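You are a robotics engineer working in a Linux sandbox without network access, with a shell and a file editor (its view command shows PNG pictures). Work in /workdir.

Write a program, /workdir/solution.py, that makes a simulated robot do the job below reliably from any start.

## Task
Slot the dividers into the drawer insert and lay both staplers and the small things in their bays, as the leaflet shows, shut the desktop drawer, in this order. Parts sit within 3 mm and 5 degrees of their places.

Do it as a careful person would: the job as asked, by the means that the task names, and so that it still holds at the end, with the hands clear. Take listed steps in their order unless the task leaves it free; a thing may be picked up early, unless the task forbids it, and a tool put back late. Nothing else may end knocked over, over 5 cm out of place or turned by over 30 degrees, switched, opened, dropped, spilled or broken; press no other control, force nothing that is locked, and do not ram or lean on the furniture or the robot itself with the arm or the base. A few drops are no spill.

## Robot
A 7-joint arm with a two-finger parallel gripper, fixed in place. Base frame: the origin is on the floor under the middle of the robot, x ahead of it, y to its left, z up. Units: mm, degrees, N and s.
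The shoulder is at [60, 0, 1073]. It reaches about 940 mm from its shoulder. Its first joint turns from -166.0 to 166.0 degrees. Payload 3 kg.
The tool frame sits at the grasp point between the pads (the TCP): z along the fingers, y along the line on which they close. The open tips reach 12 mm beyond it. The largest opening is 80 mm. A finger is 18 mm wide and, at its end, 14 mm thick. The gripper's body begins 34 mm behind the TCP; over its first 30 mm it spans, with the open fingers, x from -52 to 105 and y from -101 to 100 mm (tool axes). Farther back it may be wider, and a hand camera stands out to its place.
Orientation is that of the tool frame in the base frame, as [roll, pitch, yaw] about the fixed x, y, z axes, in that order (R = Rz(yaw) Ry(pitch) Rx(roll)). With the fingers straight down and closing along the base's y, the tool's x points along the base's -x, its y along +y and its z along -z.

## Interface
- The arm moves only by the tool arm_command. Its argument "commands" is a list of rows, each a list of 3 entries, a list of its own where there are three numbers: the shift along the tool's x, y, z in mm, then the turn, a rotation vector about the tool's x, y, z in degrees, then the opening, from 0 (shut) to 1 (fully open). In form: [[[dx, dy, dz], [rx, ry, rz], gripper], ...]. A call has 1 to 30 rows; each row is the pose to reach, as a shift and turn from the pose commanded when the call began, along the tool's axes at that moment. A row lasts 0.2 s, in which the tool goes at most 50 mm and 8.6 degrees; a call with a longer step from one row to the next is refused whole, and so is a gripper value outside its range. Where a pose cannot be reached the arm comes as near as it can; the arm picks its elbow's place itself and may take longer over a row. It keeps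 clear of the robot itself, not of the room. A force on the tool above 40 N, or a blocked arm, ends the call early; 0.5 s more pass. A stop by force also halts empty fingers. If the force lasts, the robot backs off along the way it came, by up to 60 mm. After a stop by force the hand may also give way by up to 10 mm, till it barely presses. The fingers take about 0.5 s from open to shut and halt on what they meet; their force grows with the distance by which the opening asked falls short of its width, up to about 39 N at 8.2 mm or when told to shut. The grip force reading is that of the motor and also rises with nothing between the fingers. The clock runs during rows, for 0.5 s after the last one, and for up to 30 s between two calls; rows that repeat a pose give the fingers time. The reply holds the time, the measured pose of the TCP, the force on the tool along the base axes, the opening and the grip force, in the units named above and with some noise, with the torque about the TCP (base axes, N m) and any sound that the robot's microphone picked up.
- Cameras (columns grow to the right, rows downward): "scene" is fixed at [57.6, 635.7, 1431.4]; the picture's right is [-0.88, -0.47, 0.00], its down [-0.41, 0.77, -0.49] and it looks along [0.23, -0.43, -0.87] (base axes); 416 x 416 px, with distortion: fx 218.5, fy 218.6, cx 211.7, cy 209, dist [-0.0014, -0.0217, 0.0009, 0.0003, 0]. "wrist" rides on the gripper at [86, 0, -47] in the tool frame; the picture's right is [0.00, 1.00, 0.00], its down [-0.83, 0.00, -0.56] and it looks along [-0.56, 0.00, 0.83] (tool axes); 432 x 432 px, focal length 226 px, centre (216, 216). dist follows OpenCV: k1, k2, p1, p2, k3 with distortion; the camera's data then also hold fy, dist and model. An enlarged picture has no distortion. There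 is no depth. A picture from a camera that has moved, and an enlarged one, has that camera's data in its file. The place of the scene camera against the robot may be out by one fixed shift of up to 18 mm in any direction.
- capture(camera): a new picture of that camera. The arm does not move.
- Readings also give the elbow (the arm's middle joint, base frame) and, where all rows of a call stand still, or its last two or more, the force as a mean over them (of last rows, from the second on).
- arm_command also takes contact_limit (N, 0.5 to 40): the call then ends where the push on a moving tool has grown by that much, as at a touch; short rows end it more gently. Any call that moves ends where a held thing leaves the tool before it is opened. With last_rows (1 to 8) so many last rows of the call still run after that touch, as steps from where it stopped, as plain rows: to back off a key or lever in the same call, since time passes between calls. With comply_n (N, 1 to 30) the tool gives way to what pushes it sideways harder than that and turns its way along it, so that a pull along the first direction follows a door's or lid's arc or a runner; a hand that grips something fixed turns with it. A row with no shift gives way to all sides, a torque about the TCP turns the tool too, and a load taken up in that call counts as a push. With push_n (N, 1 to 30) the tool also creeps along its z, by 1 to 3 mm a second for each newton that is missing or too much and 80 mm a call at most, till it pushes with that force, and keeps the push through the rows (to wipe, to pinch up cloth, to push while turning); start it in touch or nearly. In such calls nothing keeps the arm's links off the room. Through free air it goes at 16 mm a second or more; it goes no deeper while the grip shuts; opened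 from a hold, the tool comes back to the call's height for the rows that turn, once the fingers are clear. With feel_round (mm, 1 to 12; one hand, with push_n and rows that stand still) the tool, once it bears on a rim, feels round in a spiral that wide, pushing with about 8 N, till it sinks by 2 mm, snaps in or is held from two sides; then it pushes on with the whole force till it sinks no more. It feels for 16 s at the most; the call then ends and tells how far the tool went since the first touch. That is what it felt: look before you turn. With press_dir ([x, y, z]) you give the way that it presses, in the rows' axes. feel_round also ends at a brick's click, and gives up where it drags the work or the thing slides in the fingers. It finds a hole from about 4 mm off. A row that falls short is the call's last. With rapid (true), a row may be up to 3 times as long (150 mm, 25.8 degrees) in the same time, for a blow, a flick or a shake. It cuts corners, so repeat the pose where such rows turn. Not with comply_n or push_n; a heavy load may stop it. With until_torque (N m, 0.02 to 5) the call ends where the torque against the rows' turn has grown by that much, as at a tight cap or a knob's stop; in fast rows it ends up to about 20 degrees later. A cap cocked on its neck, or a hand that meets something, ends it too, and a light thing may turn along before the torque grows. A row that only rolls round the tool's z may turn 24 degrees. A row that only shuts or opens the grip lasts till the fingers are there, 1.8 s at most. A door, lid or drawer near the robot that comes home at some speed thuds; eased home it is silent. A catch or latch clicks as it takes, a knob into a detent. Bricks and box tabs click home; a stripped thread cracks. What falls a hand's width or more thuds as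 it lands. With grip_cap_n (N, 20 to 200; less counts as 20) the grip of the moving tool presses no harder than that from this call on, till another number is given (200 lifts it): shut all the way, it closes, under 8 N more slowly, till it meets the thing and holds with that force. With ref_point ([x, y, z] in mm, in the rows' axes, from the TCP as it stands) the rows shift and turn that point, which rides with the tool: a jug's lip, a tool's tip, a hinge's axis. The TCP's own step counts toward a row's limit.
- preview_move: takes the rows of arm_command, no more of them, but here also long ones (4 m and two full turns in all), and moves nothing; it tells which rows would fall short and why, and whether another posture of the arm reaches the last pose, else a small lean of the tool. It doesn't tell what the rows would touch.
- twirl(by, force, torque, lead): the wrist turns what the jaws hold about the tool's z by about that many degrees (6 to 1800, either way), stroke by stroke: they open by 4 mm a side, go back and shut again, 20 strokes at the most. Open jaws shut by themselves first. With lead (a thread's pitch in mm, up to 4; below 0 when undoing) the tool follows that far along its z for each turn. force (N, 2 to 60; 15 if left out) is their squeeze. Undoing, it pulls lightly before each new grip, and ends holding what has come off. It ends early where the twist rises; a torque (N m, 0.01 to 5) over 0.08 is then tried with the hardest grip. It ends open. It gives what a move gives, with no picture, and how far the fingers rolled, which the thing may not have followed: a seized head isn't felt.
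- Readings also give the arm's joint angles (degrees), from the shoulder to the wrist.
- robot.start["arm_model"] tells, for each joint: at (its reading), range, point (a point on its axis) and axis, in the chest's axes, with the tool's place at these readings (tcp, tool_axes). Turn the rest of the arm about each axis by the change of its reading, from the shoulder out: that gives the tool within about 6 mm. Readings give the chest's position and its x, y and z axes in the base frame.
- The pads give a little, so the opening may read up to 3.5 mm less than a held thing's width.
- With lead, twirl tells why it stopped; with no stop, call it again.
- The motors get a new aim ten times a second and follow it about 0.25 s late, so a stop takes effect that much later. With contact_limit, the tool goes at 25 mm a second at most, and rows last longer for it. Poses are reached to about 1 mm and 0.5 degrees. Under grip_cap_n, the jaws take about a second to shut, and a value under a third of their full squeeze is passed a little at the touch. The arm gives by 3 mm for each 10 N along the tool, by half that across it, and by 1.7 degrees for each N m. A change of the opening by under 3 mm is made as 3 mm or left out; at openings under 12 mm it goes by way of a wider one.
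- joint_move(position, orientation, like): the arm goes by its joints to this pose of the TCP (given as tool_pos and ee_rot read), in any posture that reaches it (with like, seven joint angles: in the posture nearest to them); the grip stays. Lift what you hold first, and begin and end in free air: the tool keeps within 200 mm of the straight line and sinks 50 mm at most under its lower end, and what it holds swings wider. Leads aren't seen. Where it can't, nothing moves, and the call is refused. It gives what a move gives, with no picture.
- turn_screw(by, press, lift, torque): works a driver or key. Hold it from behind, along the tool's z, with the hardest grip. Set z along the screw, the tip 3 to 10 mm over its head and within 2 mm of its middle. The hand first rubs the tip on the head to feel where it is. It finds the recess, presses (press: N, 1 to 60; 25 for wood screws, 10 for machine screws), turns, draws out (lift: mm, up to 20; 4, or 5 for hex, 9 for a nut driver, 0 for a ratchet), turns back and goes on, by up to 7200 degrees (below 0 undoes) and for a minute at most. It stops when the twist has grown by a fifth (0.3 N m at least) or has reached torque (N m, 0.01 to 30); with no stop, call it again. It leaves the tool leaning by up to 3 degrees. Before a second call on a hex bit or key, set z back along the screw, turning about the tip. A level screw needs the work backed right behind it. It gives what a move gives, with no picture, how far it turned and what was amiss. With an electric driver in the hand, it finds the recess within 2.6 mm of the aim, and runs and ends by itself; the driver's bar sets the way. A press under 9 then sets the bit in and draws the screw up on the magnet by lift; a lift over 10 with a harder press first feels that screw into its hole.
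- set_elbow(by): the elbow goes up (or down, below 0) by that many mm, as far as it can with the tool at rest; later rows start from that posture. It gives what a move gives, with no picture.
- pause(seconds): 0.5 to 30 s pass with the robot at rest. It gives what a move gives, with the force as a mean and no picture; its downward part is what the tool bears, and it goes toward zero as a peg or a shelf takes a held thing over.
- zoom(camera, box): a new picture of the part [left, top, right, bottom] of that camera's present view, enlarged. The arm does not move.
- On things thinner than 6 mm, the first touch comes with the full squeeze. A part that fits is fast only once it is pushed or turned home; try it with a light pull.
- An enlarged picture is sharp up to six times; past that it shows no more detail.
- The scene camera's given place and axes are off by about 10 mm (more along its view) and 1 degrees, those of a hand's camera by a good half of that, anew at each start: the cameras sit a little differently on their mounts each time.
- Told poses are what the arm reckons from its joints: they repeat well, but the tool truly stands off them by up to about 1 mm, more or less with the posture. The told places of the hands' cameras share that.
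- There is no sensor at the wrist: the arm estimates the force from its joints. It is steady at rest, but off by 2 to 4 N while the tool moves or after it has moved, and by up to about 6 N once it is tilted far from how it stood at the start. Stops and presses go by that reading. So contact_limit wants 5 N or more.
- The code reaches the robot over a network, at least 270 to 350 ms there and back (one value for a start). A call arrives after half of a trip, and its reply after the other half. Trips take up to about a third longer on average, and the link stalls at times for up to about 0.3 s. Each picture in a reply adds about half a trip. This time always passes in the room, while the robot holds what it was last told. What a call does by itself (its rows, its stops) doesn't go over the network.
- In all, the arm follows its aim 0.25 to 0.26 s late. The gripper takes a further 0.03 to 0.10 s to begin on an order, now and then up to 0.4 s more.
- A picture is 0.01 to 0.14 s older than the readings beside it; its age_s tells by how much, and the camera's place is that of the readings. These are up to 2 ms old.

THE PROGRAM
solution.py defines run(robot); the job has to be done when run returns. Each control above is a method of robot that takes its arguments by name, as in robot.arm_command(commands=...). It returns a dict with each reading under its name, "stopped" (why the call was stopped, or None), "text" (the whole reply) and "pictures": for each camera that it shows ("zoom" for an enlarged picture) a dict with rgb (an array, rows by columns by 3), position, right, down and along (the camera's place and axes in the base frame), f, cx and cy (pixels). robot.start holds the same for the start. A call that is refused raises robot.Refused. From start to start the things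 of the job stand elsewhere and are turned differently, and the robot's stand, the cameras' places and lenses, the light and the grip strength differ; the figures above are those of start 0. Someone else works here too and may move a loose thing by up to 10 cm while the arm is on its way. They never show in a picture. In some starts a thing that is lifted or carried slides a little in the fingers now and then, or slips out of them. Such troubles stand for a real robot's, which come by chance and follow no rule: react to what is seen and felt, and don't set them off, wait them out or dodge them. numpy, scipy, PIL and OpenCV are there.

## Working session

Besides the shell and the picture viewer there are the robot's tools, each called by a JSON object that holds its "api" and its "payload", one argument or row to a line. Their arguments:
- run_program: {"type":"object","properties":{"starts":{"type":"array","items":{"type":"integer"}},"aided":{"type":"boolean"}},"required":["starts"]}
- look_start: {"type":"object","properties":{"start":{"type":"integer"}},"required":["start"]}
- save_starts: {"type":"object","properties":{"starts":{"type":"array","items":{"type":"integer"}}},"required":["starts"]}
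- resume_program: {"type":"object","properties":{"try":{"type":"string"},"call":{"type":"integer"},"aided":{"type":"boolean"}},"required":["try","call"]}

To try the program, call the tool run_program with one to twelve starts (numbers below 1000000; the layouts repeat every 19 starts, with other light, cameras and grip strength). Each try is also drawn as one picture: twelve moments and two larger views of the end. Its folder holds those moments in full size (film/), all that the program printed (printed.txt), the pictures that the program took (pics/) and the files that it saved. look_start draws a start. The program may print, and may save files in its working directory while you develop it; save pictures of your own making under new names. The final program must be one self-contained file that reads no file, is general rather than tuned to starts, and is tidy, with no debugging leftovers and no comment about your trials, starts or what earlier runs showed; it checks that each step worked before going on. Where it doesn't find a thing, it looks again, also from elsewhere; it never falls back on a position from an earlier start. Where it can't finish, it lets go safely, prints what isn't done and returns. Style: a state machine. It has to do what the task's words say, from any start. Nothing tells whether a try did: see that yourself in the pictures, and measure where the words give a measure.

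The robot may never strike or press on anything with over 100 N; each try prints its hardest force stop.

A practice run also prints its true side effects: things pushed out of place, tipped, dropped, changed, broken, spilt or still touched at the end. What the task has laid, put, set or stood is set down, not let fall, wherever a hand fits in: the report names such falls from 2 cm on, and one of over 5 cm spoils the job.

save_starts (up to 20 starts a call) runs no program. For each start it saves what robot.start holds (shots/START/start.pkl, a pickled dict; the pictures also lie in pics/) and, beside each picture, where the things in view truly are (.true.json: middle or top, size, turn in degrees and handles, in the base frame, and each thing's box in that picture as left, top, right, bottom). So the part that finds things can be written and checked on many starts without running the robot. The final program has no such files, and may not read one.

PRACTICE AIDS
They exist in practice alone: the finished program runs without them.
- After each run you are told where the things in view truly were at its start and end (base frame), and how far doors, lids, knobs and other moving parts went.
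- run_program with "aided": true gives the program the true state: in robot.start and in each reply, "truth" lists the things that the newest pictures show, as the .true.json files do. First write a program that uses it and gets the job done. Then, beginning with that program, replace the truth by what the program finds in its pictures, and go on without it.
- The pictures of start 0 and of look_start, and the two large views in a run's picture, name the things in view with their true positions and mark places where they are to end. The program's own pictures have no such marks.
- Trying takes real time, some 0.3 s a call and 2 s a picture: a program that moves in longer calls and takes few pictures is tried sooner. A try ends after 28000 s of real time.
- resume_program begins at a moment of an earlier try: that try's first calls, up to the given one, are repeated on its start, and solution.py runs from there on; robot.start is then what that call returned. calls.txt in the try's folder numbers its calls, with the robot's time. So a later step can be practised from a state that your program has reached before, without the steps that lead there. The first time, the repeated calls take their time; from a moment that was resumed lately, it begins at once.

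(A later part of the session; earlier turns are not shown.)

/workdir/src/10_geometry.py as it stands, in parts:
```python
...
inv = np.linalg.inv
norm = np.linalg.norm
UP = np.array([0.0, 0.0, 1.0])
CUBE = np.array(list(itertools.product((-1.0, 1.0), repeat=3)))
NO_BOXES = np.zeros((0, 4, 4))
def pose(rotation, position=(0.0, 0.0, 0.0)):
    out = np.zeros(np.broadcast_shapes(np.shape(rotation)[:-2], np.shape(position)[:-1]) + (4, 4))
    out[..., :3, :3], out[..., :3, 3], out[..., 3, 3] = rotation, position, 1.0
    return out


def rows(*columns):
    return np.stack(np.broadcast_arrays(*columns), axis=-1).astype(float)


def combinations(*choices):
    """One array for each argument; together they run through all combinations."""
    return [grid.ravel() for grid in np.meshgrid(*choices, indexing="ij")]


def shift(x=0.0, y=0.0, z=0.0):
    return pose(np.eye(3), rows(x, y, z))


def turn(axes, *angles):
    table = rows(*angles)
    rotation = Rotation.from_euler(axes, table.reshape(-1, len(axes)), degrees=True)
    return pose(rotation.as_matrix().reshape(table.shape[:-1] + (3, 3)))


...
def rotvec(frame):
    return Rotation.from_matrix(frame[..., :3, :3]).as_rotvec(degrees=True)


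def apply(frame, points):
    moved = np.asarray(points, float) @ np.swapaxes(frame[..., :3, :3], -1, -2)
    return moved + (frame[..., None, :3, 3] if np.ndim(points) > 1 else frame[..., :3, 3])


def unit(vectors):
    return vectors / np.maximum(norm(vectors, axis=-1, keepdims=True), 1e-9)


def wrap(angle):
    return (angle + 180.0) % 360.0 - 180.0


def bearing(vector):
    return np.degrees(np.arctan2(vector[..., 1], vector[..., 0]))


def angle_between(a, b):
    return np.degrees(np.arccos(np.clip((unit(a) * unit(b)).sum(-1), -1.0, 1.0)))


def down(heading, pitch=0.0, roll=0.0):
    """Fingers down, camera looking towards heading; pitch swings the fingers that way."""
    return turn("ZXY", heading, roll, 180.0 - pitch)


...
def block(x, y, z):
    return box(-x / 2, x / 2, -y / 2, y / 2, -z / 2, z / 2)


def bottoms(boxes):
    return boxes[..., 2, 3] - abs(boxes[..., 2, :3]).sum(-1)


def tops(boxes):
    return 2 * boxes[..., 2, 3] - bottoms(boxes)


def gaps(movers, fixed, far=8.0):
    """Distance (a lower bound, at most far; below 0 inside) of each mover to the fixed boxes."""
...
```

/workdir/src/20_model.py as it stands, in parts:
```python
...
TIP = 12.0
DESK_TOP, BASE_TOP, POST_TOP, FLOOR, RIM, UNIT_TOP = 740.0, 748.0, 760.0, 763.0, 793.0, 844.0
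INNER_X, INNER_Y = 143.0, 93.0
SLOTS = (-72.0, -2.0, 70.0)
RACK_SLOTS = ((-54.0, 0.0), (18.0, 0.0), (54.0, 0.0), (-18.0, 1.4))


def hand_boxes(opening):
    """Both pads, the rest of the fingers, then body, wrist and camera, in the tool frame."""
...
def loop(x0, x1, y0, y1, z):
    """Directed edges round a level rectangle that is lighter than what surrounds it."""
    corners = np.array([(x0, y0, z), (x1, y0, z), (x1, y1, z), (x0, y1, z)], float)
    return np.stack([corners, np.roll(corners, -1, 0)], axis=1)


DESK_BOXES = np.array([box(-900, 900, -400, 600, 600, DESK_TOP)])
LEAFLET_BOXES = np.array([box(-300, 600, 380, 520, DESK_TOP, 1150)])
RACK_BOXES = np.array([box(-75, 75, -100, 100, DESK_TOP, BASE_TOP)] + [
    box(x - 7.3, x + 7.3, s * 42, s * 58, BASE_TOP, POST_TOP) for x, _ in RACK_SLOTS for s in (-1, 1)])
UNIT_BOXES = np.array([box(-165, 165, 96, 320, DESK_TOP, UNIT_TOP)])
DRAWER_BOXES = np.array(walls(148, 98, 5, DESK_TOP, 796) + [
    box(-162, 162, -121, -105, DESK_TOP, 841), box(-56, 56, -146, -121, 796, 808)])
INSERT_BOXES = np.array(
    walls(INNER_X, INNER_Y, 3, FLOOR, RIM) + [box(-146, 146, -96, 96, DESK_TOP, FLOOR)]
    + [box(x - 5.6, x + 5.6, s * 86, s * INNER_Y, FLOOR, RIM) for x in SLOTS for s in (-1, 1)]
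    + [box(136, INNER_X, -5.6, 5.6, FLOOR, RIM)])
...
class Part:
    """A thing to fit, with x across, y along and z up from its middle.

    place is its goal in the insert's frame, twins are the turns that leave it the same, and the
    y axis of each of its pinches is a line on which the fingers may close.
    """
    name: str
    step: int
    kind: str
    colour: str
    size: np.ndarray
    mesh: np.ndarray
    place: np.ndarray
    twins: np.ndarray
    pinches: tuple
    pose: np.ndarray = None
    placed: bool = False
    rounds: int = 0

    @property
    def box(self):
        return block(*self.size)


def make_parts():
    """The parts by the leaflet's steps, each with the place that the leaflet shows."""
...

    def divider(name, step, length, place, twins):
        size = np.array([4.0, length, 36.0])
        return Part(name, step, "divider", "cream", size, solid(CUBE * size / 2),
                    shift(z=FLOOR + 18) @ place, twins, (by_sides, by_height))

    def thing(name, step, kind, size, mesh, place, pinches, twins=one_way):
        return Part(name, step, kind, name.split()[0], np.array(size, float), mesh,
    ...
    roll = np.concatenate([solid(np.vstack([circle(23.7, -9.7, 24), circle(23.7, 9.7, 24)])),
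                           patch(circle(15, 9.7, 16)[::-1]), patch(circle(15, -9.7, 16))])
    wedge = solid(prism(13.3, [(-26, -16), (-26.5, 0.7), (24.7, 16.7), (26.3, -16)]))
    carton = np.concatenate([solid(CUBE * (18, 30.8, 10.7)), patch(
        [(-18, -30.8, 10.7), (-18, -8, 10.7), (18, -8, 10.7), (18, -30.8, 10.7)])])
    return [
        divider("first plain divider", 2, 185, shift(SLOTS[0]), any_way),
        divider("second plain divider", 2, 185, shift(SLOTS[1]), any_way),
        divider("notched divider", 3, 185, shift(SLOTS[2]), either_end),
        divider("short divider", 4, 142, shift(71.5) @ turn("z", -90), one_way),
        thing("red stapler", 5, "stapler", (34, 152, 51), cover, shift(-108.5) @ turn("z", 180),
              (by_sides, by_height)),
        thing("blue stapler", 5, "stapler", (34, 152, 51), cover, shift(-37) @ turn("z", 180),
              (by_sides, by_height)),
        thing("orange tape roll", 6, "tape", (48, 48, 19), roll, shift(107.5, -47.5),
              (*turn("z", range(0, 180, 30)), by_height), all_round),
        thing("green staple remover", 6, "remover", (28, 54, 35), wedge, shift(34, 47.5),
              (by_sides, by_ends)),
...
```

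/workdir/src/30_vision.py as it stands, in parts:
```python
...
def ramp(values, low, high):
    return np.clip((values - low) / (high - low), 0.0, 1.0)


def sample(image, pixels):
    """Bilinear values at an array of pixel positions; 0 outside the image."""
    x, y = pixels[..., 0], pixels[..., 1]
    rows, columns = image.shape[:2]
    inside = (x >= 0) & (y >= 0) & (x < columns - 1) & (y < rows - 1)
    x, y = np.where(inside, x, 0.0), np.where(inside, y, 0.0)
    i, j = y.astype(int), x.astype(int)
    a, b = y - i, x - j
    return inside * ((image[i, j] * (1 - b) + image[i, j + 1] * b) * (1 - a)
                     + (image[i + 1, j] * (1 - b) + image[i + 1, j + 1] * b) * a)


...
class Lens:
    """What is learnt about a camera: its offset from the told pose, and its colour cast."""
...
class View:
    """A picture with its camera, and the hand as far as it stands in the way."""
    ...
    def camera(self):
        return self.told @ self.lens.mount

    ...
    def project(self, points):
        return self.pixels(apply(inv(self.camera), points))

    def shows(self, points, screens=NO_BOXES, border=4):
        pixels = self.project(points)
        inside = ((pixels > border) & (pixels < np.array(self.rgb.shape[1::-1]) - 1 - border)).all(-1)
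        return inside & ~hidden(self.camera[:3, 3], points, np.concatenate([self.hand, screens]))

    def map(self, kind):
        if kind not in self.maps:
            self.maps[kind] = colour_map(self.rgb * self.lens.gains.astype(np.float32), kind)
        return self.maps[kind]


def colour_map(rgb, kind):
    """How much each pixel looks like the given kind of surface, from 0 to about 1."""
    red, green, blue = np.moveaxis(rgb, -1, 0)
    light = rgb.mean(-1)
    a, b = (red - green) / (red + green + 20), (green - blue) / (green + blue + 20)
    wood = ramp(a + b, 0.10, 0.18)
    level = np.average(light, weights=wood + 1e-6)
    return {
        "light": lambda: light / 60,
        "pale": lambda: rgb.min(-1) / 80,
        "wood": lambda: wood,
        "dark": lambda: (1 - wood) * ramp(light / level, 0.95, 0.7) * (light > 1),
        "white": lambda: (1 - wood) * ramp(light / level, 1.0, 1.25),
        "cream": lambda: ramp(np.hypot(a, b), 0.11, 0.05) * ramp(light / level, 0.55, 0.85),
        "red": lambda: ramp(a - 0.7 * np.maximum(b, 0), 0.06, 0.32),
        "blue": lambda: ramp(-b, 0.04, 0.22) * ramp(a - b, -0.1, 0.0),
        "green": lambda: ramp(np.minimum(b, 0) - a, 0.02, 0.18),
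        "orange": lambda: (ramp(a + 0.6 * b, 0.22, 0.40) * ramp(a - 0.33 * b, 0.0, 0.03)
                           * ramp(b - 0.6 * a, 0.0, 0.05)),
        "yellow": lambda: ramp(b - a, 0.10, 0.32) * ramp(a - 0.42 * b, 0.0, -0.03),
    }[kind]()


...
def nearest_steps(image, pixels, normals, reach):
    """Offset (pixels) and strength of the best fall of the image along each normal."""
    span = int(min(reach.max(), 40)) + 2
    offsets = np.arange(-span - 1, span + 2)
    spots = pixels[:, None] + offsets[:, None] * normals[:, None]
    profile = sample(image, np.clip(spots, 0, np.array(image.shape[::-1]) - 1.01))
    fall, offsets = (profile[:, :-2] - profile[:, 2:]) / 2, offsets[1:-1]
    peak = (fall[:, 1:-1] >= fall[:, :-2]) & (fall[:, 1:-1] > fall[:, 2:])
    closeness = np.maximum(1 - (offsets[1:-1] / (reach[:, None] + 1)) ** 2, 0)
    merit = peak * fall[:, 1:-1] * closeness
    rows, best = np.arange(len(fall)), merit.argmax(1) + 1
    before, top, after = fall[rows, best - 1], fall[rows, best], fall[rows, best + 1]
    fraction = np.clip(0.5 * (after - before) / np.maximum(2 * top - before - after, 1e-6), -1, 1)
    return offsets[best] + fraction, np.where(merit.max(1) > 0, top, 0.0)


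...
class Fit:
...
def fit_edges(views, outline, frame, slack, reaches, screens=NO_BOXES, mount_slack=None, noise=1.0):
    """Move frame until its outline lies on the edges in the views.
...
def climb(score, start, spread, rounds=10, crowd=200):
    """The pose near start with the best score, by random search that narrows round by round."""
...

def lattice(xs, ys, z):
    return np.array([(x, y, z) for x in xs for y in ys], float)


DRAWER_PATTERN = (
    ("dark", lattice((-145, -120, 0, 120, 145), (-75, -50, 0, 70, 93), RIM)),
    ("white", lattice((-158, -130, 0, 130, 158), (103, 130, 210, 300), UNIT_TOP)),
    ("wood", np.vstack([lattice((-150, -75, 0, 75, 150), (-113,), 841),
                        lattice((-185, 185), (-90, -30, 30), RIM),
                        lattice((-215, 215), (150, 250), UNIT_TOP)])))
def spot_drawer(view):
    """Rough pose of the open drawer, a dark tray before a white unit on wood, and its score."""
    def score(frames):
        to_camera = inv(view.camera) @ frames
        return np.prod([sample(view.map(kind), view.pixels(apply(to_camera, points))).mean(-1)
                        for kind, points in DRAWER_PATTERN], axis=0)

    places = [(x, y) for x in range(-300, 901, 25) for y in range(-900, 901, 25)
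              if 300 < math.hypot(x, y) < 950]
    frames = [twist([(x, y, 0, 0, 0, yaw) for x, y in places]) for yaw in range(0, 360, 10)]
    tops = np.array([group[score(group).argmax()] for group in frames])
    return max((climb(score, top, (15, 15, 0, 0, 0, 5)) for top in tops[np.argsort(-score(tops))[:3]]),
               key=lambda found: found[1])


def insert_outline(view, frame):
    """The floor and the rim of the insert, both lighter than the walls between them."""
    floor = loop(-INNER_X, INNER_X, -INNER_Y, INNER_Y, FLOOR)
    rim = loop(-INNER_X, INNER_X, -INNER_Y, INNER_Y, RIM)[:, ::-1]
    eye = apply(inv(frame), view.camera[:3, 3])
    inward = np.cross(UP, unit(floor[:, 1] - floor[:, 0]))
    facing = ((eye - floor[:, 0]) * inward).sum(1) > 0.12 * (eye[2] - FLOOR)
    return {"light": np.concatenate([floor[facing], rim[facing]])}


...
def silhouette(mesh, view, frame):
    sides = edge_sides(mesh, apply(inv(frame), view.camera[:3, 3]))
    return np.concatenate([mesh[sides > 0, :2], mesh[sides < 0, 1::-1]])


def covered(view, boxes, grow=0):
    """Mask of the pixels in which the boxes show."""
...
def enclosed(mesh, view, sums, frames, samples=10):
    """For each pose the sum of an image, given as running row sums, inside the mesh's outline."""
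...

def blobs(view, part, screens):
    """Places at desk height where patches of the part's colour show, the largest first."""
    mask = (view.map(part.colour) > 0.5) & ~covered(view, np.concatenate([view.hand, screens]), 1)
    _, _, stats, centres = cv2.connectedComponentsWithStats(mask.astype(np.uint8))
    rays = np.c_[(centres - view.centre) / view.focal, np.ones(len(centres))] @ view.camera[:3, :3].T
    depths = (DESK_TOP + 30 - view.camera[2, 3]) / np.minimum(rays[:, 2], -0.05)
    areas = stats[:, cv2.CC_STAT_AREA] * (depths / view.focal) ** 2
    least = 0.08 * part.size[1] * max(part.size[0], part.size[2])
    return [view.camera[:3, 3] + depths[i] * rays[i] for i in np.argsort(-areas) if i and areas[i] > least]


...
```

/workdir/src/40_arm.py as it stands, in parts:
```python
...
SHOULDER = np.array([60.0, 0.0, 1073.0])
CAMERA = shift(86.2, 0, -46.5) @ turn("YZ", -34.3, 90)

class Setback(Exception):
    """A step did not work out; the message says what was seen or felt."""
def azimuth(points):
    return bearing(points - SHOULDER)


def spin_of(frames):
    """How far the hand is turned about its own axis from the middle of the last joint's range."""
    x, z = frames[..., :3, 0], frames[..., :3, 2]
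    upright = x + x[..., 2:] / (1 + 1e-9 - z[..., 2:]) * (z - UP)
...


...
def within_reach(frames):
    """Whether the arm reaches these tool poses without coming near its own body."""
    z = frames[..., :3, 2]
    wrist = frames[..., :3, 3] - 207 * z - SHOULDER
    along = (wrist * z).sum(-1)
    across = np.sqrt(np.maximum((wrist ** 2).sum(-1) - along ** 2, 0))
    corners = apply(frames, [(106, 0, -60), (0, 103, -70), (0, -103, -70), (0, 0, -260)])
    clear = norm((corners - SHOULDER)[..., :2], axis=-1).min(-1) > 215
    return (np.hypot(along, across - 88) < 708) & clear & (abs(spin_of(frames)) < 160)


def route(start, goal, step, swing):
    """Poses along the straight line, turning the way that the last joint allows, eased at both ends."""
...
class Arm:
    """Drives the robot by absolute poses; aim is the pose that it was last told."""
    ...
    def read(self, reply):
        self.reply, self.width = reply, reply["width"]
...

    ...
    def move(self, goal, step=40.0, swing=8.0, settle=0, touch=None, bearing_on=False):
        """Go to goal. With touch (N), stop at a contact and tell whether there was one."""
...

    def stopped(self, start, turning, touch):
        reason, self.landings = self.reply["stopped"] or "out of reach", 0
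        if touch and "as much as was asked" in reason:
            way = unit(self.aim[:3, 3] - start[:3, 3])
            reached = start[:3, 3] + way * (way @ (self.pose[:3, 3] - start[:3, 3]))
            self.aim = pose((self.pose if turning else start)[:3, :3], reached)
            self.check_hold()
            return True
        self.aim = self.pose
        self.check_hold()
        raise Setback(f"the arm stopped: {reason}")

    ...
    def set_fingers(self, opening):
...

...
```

View /workdir/tmp/m.png

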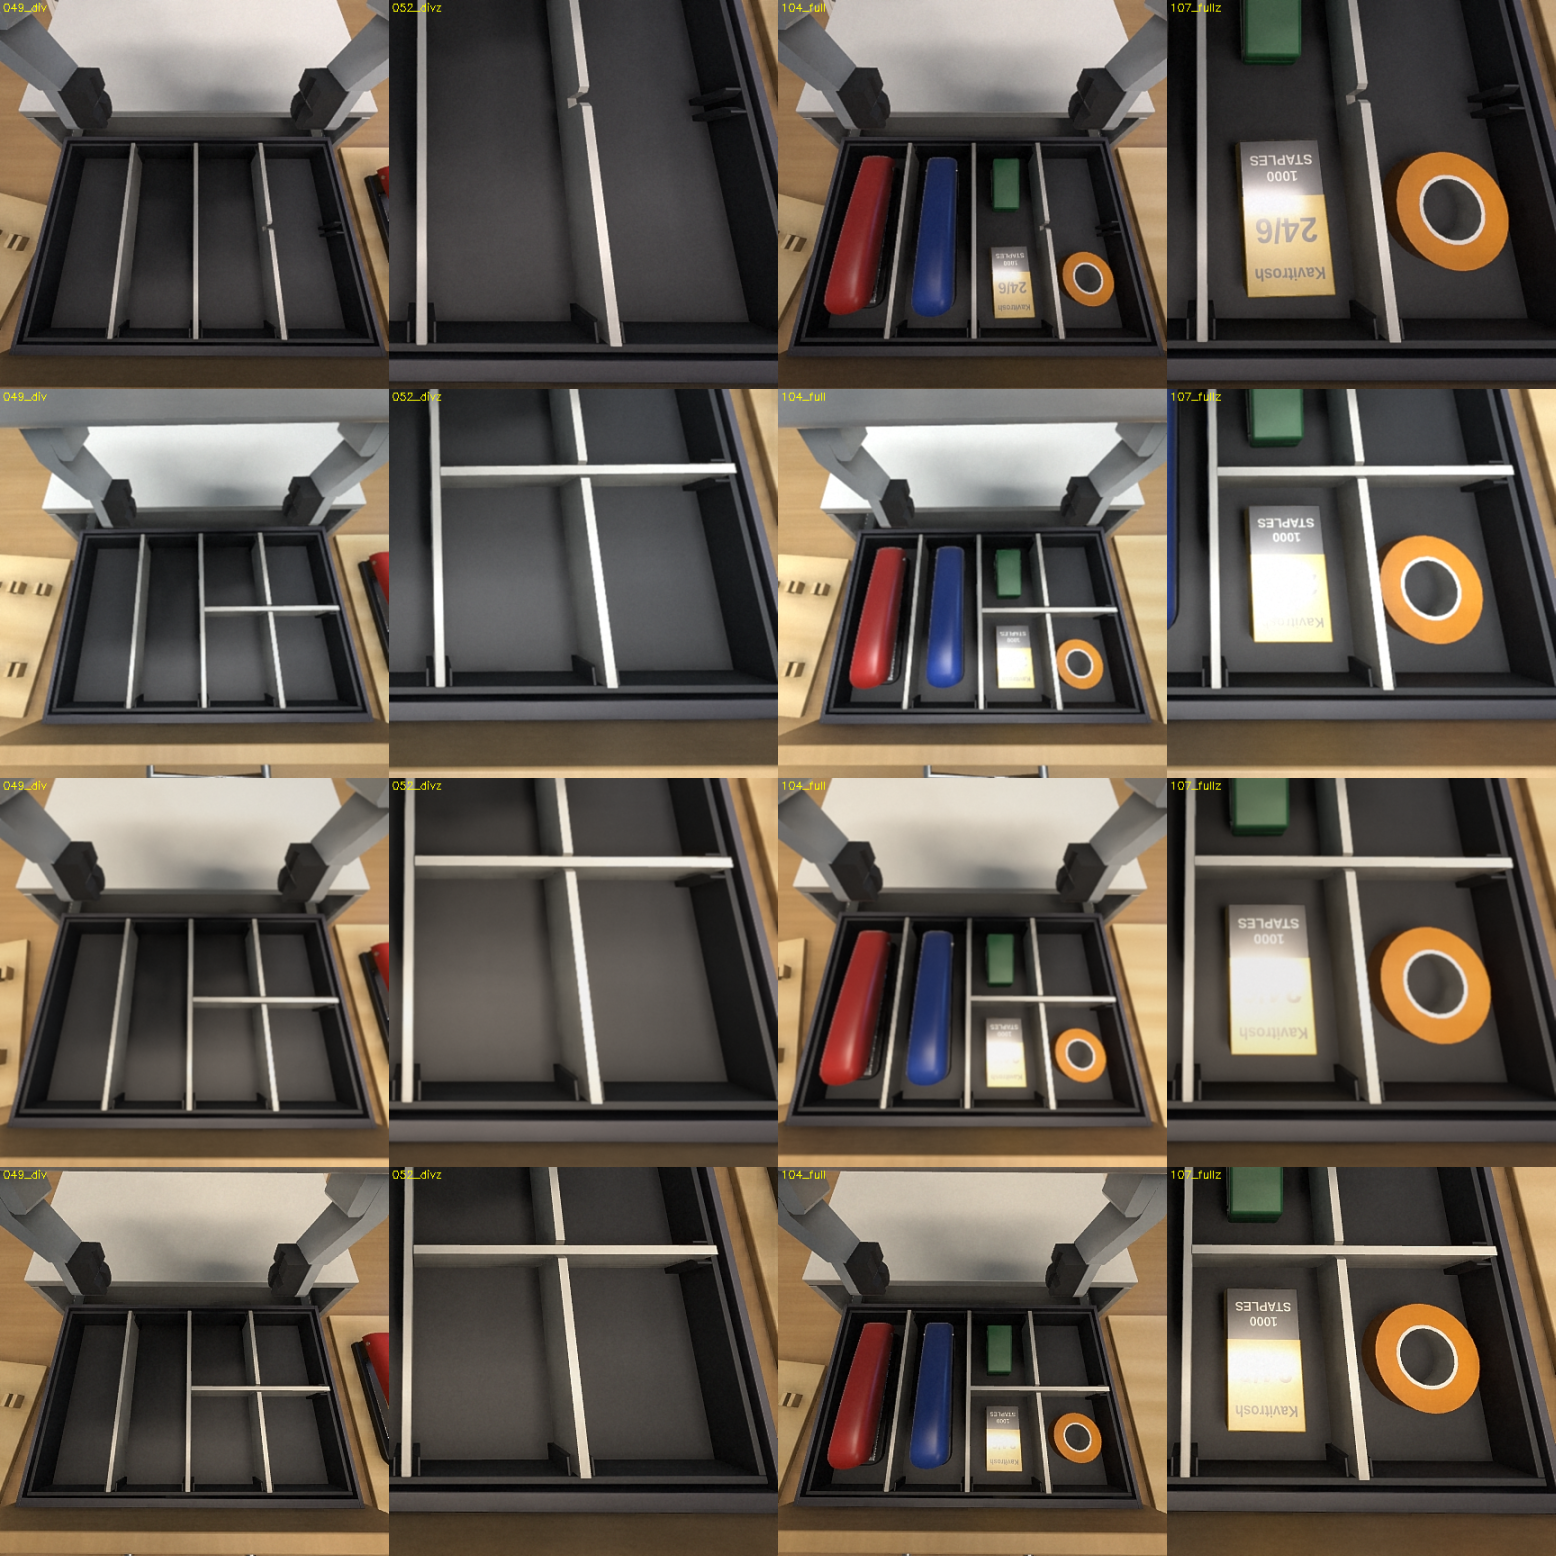

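```bash
cd /workdir && python3 - <<'E'
p='src/20_model.py'; s=open(p).read()
s=s.replace('''RACK_SLOTS = ((-54.0, 0.0), (18.0, 0.0), (54.0, 0.0), (-18.0, 1.4))
''','''RACK_SLOTS = shift((-54, 18, 54, -18), (0, 0, 0, 1.4), BASE_TOP + 18)
''')
s=s.replace("for x, _ in RACK_SLOTS for s in (-1, 1)])","\n    for x in RACK_SLOTS[:, 0, 3] for s in (-1, 1)])").replace("POST_TOP) \n","POST_TOP)\n")
s=s.replace('''    pose: np.ndarray = None
    placed''','''    notch: tuple = None
    pose: np.ndarray = None
    placed''')
s=s.replace("def divider(name, step, length, place, twins):","def divider(name, step, length, place, twins, notch=None):")
s=s.replace("twins, (by_sides, by_height))\n\n    def thing","twins, (by_sides, by_height), notch)\n\n    def thing")
s=s.replace("shift(SLOTS[2]), either_end)","shift(SLOTS[2]), either_end, (0, 0, 11))")
s=s.replace('turn("z", -90), one_way)','turn("z", -90), one_way, (0, -1.4, -11))')
open(p,'w').write(s)

p='src/30_vision.py'; s=open(p).read()
s=s.replace('ramp(light / level, 0.55, 0.85),','ramp(light, 80, 115),\n        "ridge": lambda: ramp(cv2.morphologyEx(rgb.min(-1), cv2.MORPH_TOPHAT, np.ones((13, 13))), 10, 30),')
s=s.replace("    tops = np.array([group[score(group).argmax()] for group in frames])\n    return max((climb(score, top, (15, 15, 0, 0, 0, 5)) for top in tops[np.argsort(-score(tops))[:3]]),\n               key=lambda found: found[1])",
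"    return best_of(score, frames, (15, 15, 0, 0, 0, 5))")
s=s.replace('''def lattice(''','''def best_of(score, groups, spread):
    """The best pose and its score, climbing from the winners of the best few groups of poses."""
    winners = np.array([group[score(group).argmax()] for group in groups])
    return max((climb(score, winner, spread) for winner in winners[np.argsort(-score(winners))[:4]]),
               key=lambda found: found[1])


def lattice(''')
s=s.replace('''def insert_outline(''','''def spot_rack(views, standing, guess):
    """Pose of the rack from the pale tops of the dividers that stand in it, given with their slots."""
    points = np.vstack([apply(slot, lattice((0,), np.linspace(-0.48, 0.48, 12) * part.size[1], 18))
                        for part, slot in standing.items()])
    ridges = [(view, cv2.GaussianBlur(view.map("ridge"), (0, 0), 4)) for view in views]

    def score(frames):
        shown = sum(sample(ridge, view.pixels(apply(inv(view.camera) @ frames, points))).mean(-1)
                    for view, ridge in ridges)
        return shown * (1 + 0.02 * frames[:, :3, 0] @ guess[:3, 0])

    places = shift(*combinations(range(-120, 121, 5), range(-120, 121, 20)))
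    return best_of(score, [guess @ turn("z", yaw) @ places for yaw in range(0, 360, 4)], (2, 8, 0, 0, 0, 2))[0]


def insert_outline(''')
s=s.replace("    rows, columns = image.shape[:2]\n    inside = (x >= 0) & (y >= 0) & (x < columns - 1) & (y < rows - 1)","    inside = (x >= 0) & (y >= 0) & (x < image.shape[1] - 1) & (y < image.shape[0] - 1)")
s=s.replace("""    rows, best = np.arange(len(fall)), merit.argmax(1) + 1
    before, top, after = fall[rows, best - 1], fall[rows, best], fall[rows, best + 1]""","""    each, best = np.arange(len(fall)), merit.argmax(1) + 1
    before, top, after = fall[each, best - 1], fall[each, best], fall[each, best + 1]""")
a=s.index('def blobs(')
s=s[:a]+'''def blobs(view, part, lookalikes, height):
    """Places at that height where patches of the part's colour show, the largest first."""
    mask = (view.map(part.colour) > 0.5) & ~covered(view, np.concatenate([view.hand, lookalikes]), 2)
    _, _, stats, centres = cv2.connectedComponentsWithStats(mask.astype(np.uint8))
    rays = np.c_[(centres - view.centre) / view.focal, np.ones(len(centres))] @ view.camera[:3, :3].T
    depths = (height - view.camera[2, 3]) / np.minimum(rays[:, 2], -0.05)
    areas = stats[:, cv2.CC_STAT_AREA] * (depths / view.focal) ** 2
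    least = 0.08 * part.size[1] * max(part.size[0], part.size[2])
    return [view.camera[:3, 3] + depths[i] * rays[i] for i in np.argsort(-areas) if i and areas[i] > least]


def crossing(views, part, near, lookalikes):
    """Where the lines of sight to the part's colour meet, or None if no view shows it."""
    matrix, vector, seen = 0.002 * np.eye(3), 0.002 * near, False
    for view in views:
        spots = [spot for spot in blobs(view, part, lookalikes, near[2]) if norm(spot - near) < 130]
        if spots:
            ray = unit(spots[0] - view.camera[:3, 3])
            across = np.eye(3) - np.outer(ray, ray)
            matrix, vector, seen = matrix + across, vector + across @ spots[0], True
    return np.linalg.solve(matrix, vector) if seen else None


def lowest(part, frames):
    corners = part.mesh[:, 0] if part.kind in ("tape", "remover") else CUBE * part.size / 2
    return apply(frames, corners)[..., 2].min(-1)


class Match:
    """Scores poses of a part: its colour inside the outline counts for, any other against.

    Nothing counts where a lookalike shows, and nothing counts against where a screen may hide it.
    """

    def __init__(self, part, views, near, screens, lookalikes):
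        self.part, self.views, self.sums, self.areas = part, views, [], []
        for view in views:
            vote = 2 * view.map(part.colour) - 1
            unknown = covered(view, np.concatenate([view.hand, lookalikes]), 1) | covered(view, screens) & (vote < 0)
            weight = ~unknown * (apply(inv(view.camera), near)[2] / view.focal) ** 2 / len(views)
            self.sums.append(np.cumsum(weight * vote, axis=1))
            self.areas.append(np.cumsum(weight, axis=1))

    def total(self, images, frames):
        return sum(enclosed(self.part.mesh, view, sums, frames) for view, sums in zip(self.views, images))

    def __call__(self, frames):
        sunk = np.maximum(DESK_TOP - 1 - lowest(self.part, frames), 0)
        return self.total(self.sums, frames) - 0.3 * self.part.size[1] * sunk

    def share(self, frame):
        """How much of the visible outline is filled with the part's colour."""
        return 0.5 + 0.5 * self.total(self.sums, frame[None])[0] / (self.total(self.areas, frame[None])[0] + 100)

    def search(self, near):
        """The best pose round near for each way in which the part can lie, the best first."""
        lies = {"divider": [(0, 0), (0, 55), (0, 90)], "tape": [(0, 0), (0, 60)],
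                "stapler": [(0, 0), (0, 90), (0, -90)]}.get(
            self.part.kind, [(0, 0), (0, 90), (0, -90), (0, 180), (90, 0), (-90, 0)])
        offsets = shift(*combinations(*[(-12, 0, 12)] * 3))
        found = []
        for lie in lies:
            trials = offsets @ (shift(*near) @ turn("xyz", *lie, range(0, 360, 20)))[:, None]
            scores = self(trials.reshape(-1, 4, 4)).reshape(len(trials), -1)
            first = scores.max(1).argmax()
            for k in (first, (first + 9) % 18):
                frame, _ = climb(self, trials[k, scores[k].argmax()], (6, 8, 6, 5, 8, 10), 8, 120)
                frame, score = climb(self, frame, (2, 2, 2, 3, 6, 3), 8, 120)
                found.append((score * (1 + 0.03 * frame[2, 2]), frame))
        return [frame for _, frame in sorted(found, key=lambda pair: -pair[0])]

    def levelled(self, frame):
        """The best pose near frame in which the part stands square on one of the surfaces."""
        half = self.part.size[2] / 2
        height = min((DESK_TOP, BASE_TOP, FLOOR, UNIT_TOP), key=lambda z: abs(z + half - frame[2, 3]))
        start = shift(*frame[:2, 3], height + half) @ turn("z", bearing(frame[:3, 1]) - 90)
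        return climb(self, start, (2, 2, 0, 0, 0, 3), 8, 80)[0]


def part_outline(part):
    """A thing shows by its colour; of a divider the faces that look up are the lightest."""
    def outline(view, frame):
        if part.kind != "divider":
            return {part.colour: silhouette(part.mesh, view, frame)}
        lit = part.mesh.copy()
        lit[:, 2:] *= (lit[:, 2:] @ frame[2, :3] > 0.4)[..., None]
        return {"pale": silhouette(lit, view, frame)}
    return outline


def fit_divider(part, views, frame, screens):
    roll = 0 if abs(frame[2, 0]) < 0.4 else 5
    return fit_edges(views, part_outline(part), frame, (4, 6, 4, 2, roll, 2), (7, 4, 2, 1.5), screens)


def fit_thing(match, frame, screens):
    """The pose near frame that fits the thing's outline; standing square if that fits as well."""
    level = match.levelled(frame)
    scores = match(np.array([level, frame]))
    start, slack = (level, (2, 2, 0, 0, 0, 3)) if scores[0] > 0.97 * scores[1] else (frame, (2, 2, 2, 3, 3, 3))
    return fit_edges(match.views, part_outline(match.part), start, slack, (3, 2, 1.5), screens)


def right_way_round(part, views, frame, before):
    """Of the four poses with a divider's outline, the one that agrees with its notch and with before."""
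    def merit(option):
        notch = np.array(part.notch) + (2 * option[2, 0], 0, 0)
        gap, beside = (apply(option, notch + rows(0, *combinations(ys, (-4, 0, 4))))
                       for ys in ((-1.2, 0, 1.2), (-9, -7, 7, 9)))
        contrast = np.mean([sample(view.map("pale"), view.project(beside)).mean()
                            - sample(view.map("pale"), view.project(gap)).mean() for view in views])
        return contrast * abs(option[2, 0]) + np.diag(inv(before) @ option)[1:3] @ (0.3, 0.05)

    return max(frame @ turn("xz", *combinations((0, 180), (0, 180))), key=merit) if part.notch else frame


def fit_held_end(part, view, frame):
    """How far a held divider lies from frame along its length, by the end next to the camera."""
    side = np.sign(apply(inv(frame), view.camera[:3, 3])[1])
    ends = lattice((-1, 0, 1), (side * part.size[1] / 2,), 18)
    steps = np.arange(-9, 9, 0.1)
    profile = np.array([sample(view.map("pale"), view.project(apply(frame @ shift(y=side * step), ends))).mean()
                        for step in steps])
    fall = profile[:-10] - profile[10:]
    return side * steps[5 + fall.argmax()] if fall.max() > 0.15 else None


'''
open(p,'w').write(s)

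p='src/40_arm.py'; s=open(p).read()
s=s.replace('''CAMERA = ''','''CRUISE = 870.0
CAMERA = ''')
s=s.replace('''    return (np.hypot(along, across - 88) < 708) & clear & (abs(spin_of(frames)) < 160)''','''    outward = (z * unit(wrist * (1, 1, 0))).sum(-1)
    return (np.hypot(along, across - 88) < 708) & clear & (abs(spin_of(frames)) < 160) & (outward < 0.66)''')
s=s.replace('''    def stopped(self''','''    def travel(self, goal, load=NO_BOXES):
        """Go to goal over the top of all that is on the desk; load holds boxes in the tool frame."""
        boxes = np.concatenate([hand_boxes(self.opening), load])
        poses = np.array([self.aim] + route(self.aim, goal, 40, 8))
        height = CRUISE + (poses[:, 2, 3] - bottoms(poses[:, None] @ boxes).min(1)).max()
        for end in (self.aim, goal):
            if end[2, 3] < height - 3:
                self.move(shift(z=height - end[2, 3]) @ end, 30)
        self.move(goal, 30, settle=1)

    def creep(self, goal, step=5.0, touch=8.0):
        """Go to goal through what should be free air."""
        if self.move(goal, step, 2.0, touch=touch):
            raise Setback("something was in the way")

    def approach(self, goal):
        """Travel to above goal, and come down with care where things may stand."""
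        margin = RIM + 30 - bottoms(goal @ hand_boxes(self.opening)).min()
        self.travel(shift(z=max(margin, 0.0)) @ goal)
        if margin > 0:
            self.creep(goal)

    def stopped(self''')
open(p,'w').write(s)
E
cat > src/45_looking.py <<'E'
# ---------------------------------------------------------------------------------------
# Keeping track of the desk
# ---------------------------------------------------------------------------------------

class Desk:
    """Where the furniture and the parts were last seen."""

    def __init__(self):
        self.drawer = self.unit = self.insert = self.rack = None
        self.parts = make_parts()
        self.slots = dict(zip(self.parts, RACK_SLOTS))
        self.racked = dict(self.slots)

    def part_boxes(self, parts):
        return np.array([part.pose @ part.box for part in parts if part.pose is not None]).reshape(-1, 4, 4)

    def obstacles(self, but=None):
        groups = ((self.drawer, DESK_BOXES), (self.drawer, DRAWER_BOXES), (self.unit, UNIT_BOXES),
                  (self.insert, INSERT_BOXES), (self.rack, RACK_BOXES))
        return np.concatenate([frame @ boxes for frame, boxes in groups if frame is not None]
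                              + [self.part_boxes(part for part in self.parts if part is not but)])

    def screens(self, part):
        boxes = self.obstacles(part)
        return boxes[tops(boxes) > FLOOR + 10]

    def lookalikes(self, part):
        if part.kind != "divider":
            return self.drawer @ LEAFLET_BOXES
        others = self.part_boxes(other for other in self.slots if other is not part)
        return np.concatenate([self.drawer @ LEAFLET_BOXES, self.unit @ UNIT_BOXES, others])

    def holds(self, point):
        """Whether the point lies over the part of the desk top that is in use."""
        x, y, _ = apply(inv(self.drawer), point)
        return abs(x) < 640 and -270 < y < 340

    def target(self, part):
        return self.insert @ part.place

    def misfit(self, part):
        """Distance and angle between the part and its place."""
        errors = inv(self.target(part)) @ part.pose @ part.twins
        angles = angle_between(UP, errors[:, :3, 2]) if part.kind == "tape" else norm(rotvec(errors), axis=1)
        return norm(errors[0, :3, 3]), angles.min()

    def fits(self, part):
        distance, angle = self.misfit(part)
        return distance < (2.0 if part.rounds < 4 else 2.7) and angle < (3.0 if part.rounds < 4 else 4.5)


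class Eyes:
    """Takes the wrist camera round and enters what it sees on the desk."""

    def __init__(self, arm, desk):
        self.arm, self.desk = arm, desk

    def station(self, position, heading, pitch):
        """Bring the camera to position, or as near to it as the arm reaches."""
        tool = shift(*position) @ down(heading, pitch) @ shift(*-CAMERA[:3, 3])
        outward = unit((tool[:3, 3] - SHOULDER) * (1, 1, 0))
        options = shift(*np.outer(outward, sorted(range(-300, 201, 10), key=abs))) @ tool
        self.arm.opening = 80.0
        self.arm.travel(options[within_reach(options).argmax()])

    def face(self, target, side, distance):
        """Look down at target at a slant, which keeps the glare off glossy tops."""
        heading = azimuth(target) + side
        self.station(target - distance * down(heading, 30)[:3, 2], heading, 0)

    def circle_round(self, target, radius, sides=(-65, 0, 65)):
        views = []
        for side in sides if spin_of(self.arm.aim) < -40 else sides[::-1]:
            self.face(target, side, max(230, 1.8 * radius))
            views.append(self.arm.view(target, radius))
        return views

    def spot_drawer(self):
        """A wide view of the open drawer, and its rough pose."""
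        scene = self.arm.robot.capture(camera="scene")["pictures"]["scene"]
        towards = azimuth(spot_drawer(View(scene, Lens()))[0][:3, 3])
        for heading in (towards, 0, 45, -45, 90, -90):
            self.station(SHOULDER + apply(turn("z", heading), (370, 0, 185)), heading, -8)
            view = self.arm.view()
            drawer, score = spot_drawer(view)
            if score > 0.4:
                return view, drawer
        raise Setback("no open drawer is in sight")

    def survey(self):
        """Find the drawer, and learn the camera's colour cast and its true place on the hand."""
        self.arm.lens = Lens()
        wide, drawer = self.spot_drawer()
        white = apply(drawer, dict(DRAWER_PATTERN)["white"])
        pixels = wide.project(white[wide.shows(white)])
        self.arm.lens.gains = 220 / np.array([np.median(sample(wide.rgb[..., i], pixels)) for i in range(3)])
        views, close = [wide], []
        for x, y, side, pitch in ((-110, 0, 0, -8), (0, 70, 260, -8), (110, 0, 180, -8), (0, -45, 90, -15)):
            self.station(apply(drawer, (x, y, 1000)), bearing(drawer[:3, 0]) + side, pitch)
            views.append(self.arm.view())
            close += [self.arm.view(apply(drawer, (half, 0, 780)), 120) for half in (-75, 75)]
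        drawer = fit_edges(views, drawer_outline, drawer, (15, 15, 0, 0, 0, 4), (25, 14, 9, 5),
                           drawer @ DRAWER_BOXES[4:], (6, 6, 6, 0.05, 0.05, 0.05)).pose
        screens = drawer @ np.concatenate([DRAWER_BOXES[4:], UNIT_BOXES, INSERT_BOXES[5:]])
        fit = Fit(drawer)
        for group, reaches in ((views, (4, 3, 2, 1.5)), (close, (2, 1.5, 1.5))):
            fit = fit_edges(group, insert_outline, fit.pose, (5, 5, 0, 0, 0, 2), reaches, screens, (6, 6, 6, 1, 1, 1))
        if fit.support < 0.4:
            raise Setback("the insert does not show clearly")
        self.desk.drawer = self.desk.insert = fit.pose
        self.desk.unit = fit_edges(views, unit_outline, fit.pose, (3, 5, 0, 0, 0, 1), (6, 3, 2)).pose

    def track_insert(self):
        """The insert lies loose in the drawer; the dividers that sit in it help to place it."""
        desk = self.desk
        seated = [apply(part.place, loop(-2, 2, -part.size[1] / 2, part.size[1] / 2, 18))
                  for part in desk.slots if part.placed]

        def outline(view, frame):
            return {**insert_outline(view, frame), **({"pale": np.concatenate(seated)} if seated else {})}

        self.station(apply(desk.insert, (0, -45, 1000)), bearing(desk.insert[:3, 1]), -15)
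        views = [self.arm.view(apply(desk.insert, (half, 0, 780)), 120) for half in (-75, 75)]
        screens = np.concatenate([desk.drawer @ DRAWER_BOXES[4:], desk.insert @ INSERT_BOXES[5:],
                                  desk.part_boxes(desk.parts)])
        fits = [fit_edges(views, outline, desk.insert, (4, 8, 0, 0, 0, 2), reaches, screens)
                for reaches in ((4, 2.5, 1.5, 1.5), (16, 8, 4, 2, 1.5))]
        fit = max(fits, key=lambda found: found.support)
        if fit.support < 0.3:
            raise Setback("the insert does not show clearly")
        for part in desk.parts:
            if part.placed:
                part.pose = fit.pose @ inv(desk.insert) @ part.pose
        desk.insert = fit.pose

    def track_rack(self):
        """Find the rack beside the drawer and the dividers that still stand in it."""
        desk = self.desk
        guess = desk.drawer @ shift(-280, -30) if desk.rack is None else desk.rack
        centres = itertools.chain([guess[:3, 3]], self.sightings(next(iter(desk.racked))))
        for x, y, _ in itertools.islice(centres, 4):
            views = self.circle_round(np.array([x, y, POST_TOP + 10]), 160)
            rack = spot_rack(views, desk.racked, pose(guess[:3, :3], (x, y, 0)))
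            fits = {part: fit_divider(part, views, rack @ slot, desk.drawer @ DRAWER_BOXES)
                    for part, slot in desk.racked.items()}
            if max(fit.support for fit in fits.values()) > 0.65:
                desk.rack = rack
                break
        for part, fit in fits.items():
            part.pose = fit.pose
            if fit.support < 0.65:
                del desk.racked[part]

    def sightings(self, part):
        """Places on the desk where the part's colour shows, from one wide view after another."""
        desk = self.desk
        side = -1 if part.kind == "divider" else 1
        spots = [apply(desk.drawer, (side * x, y, FLOOR))
                 for x, y in ((330, 0), (0, 0), (0, -190), (330, 170), (0, 200), (-330, 0))]
        for spot in spots if part.pose is None else [part.pose[:3, 3]] + spots:
            self.face(spot, 0, 380)
            found = blobs(self.arm.view(), part, desk.lookalikes(part), spot[2] + 10)
            yield from [place for place in found if desk.holds(place)][:2]

    def identify(self, part, views, near):
        """The part's pose in these views, or None."""
        desk = self.desk
        screens, lookalikes = desk.screens(part), desk.lookalikes(part)
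        if part.kind == "divider":
            slot = None if desk.rack is None else desk.rack @ desk.slots[part]
            for frame in (part.pose, slot):
                if frame is not None and norm(frame[:3, 3] - near) < 60:
                    fit = fit_divider(part, views, frame, screens)
                    if fit.support > 0.65 and gaps(fit.pose @ part.box, lookalikes) > -2 - 40 * bool(part.notch):
                        return fit.pose
        spot = crossing(views, part, near, lookalikes)
        if spot is None:
            return None
        match = Match(part, views, spot, screens, lookalikes)
        frames = match.search(spot)
        if part.kind != "divider":
            frame = fit_thing(match, frames[0], screens).pose
            return frame if match.share(frame) > 0.65 else None
        fit = max((fit_divider(part, views, frame, screens) for frame in frames),
                  key=lambda found: found.support * found.count)
        return right_way_round(part, views, fit.pose, part.pose) if fit.support > 0.5 else None

    def examine(self, part, near):
        """Look for the part from three sides, once more if it lies off the middle of the views."""
        for _ in range(2):
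            frame = self.identify(part, self.circle_round(near, part.size[1] / 2 + 45), near)
            if frame is None:
                return False
            part.pose, off, near = frame, norm(frame[:3, 3] - near), frame[:3, 3]
            if off < 35:
                break
        return True

    def find(self, part):
        """Update the part's pose: where it is expected, else wherever its colour shows."""
        if part.kind == "divider" and self.desk.racked and not self.near_drawer(part):
            self.track_rack()
        return (part in self.desk.racked
                or part.pose is not None and self.examine(part, part.pose[:3, 3])
                or any(self.examine(part, near) for near in self.sightings(part)))

    def near_drawer(self, part):
        return part.pose is not None and abs((inv(self.desk.drawer) @ part.pose)[0, 3]) < INNER_X


E
cat > src/50_planning.py <<'E'
# ---------------------------------------------------------------------------------------
# Planning
# ---------------------------------------------------------------------------------------

DEPTHS = (1.5, 3, 6, 8, 10, 13, 16, 20, 25)
OFFSETS = (0, 6, -6, 14, -14, 28, -28, 44, -44, 60, -60, 78, -78)
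DROPS = (0, 2, 4, 6, 8, 10, 12, 15, 18, 21, 24, 28)
LET_GO = 2.5


@dataclass
class Carry:
    """Close the fingers at grip and open them at release; hold is the part in the tool frame."""
    grip: np.ndarray
    hold: np.ndarray
    target: np.ndarray
    drop: float
    opening: float
    width: float
    depth: float
    final: bool = True

    @property
    def release(self):
        return shift(z=self.drop) @ self.target @ inv(self.hold)


@dataclass
class Stroke:
    """Move the fingertips from start by change: bearing on the part, or behind it."""
    start: np.ndarray
    change: np.ndarray
    opening: float
    on_top: bool


def lean(tools):
    return angle_between(-UP, tools[..., :3, 2])


def usable(tools):
    return (lean(tools) < 56) & within_reach(tools)


def clearance(tools, openings, obstacles):
    """The room round the hand at each pose; its body is kept a little farther off than its fingers."""
    boxes = hand_boxes(0) + np.reshape(openings, (-1, 1, 1, 1)) * (hand_boxes(1) - hand_boxes(0))
    room = gaps(tools[:, None] @ boxes, obstacles)
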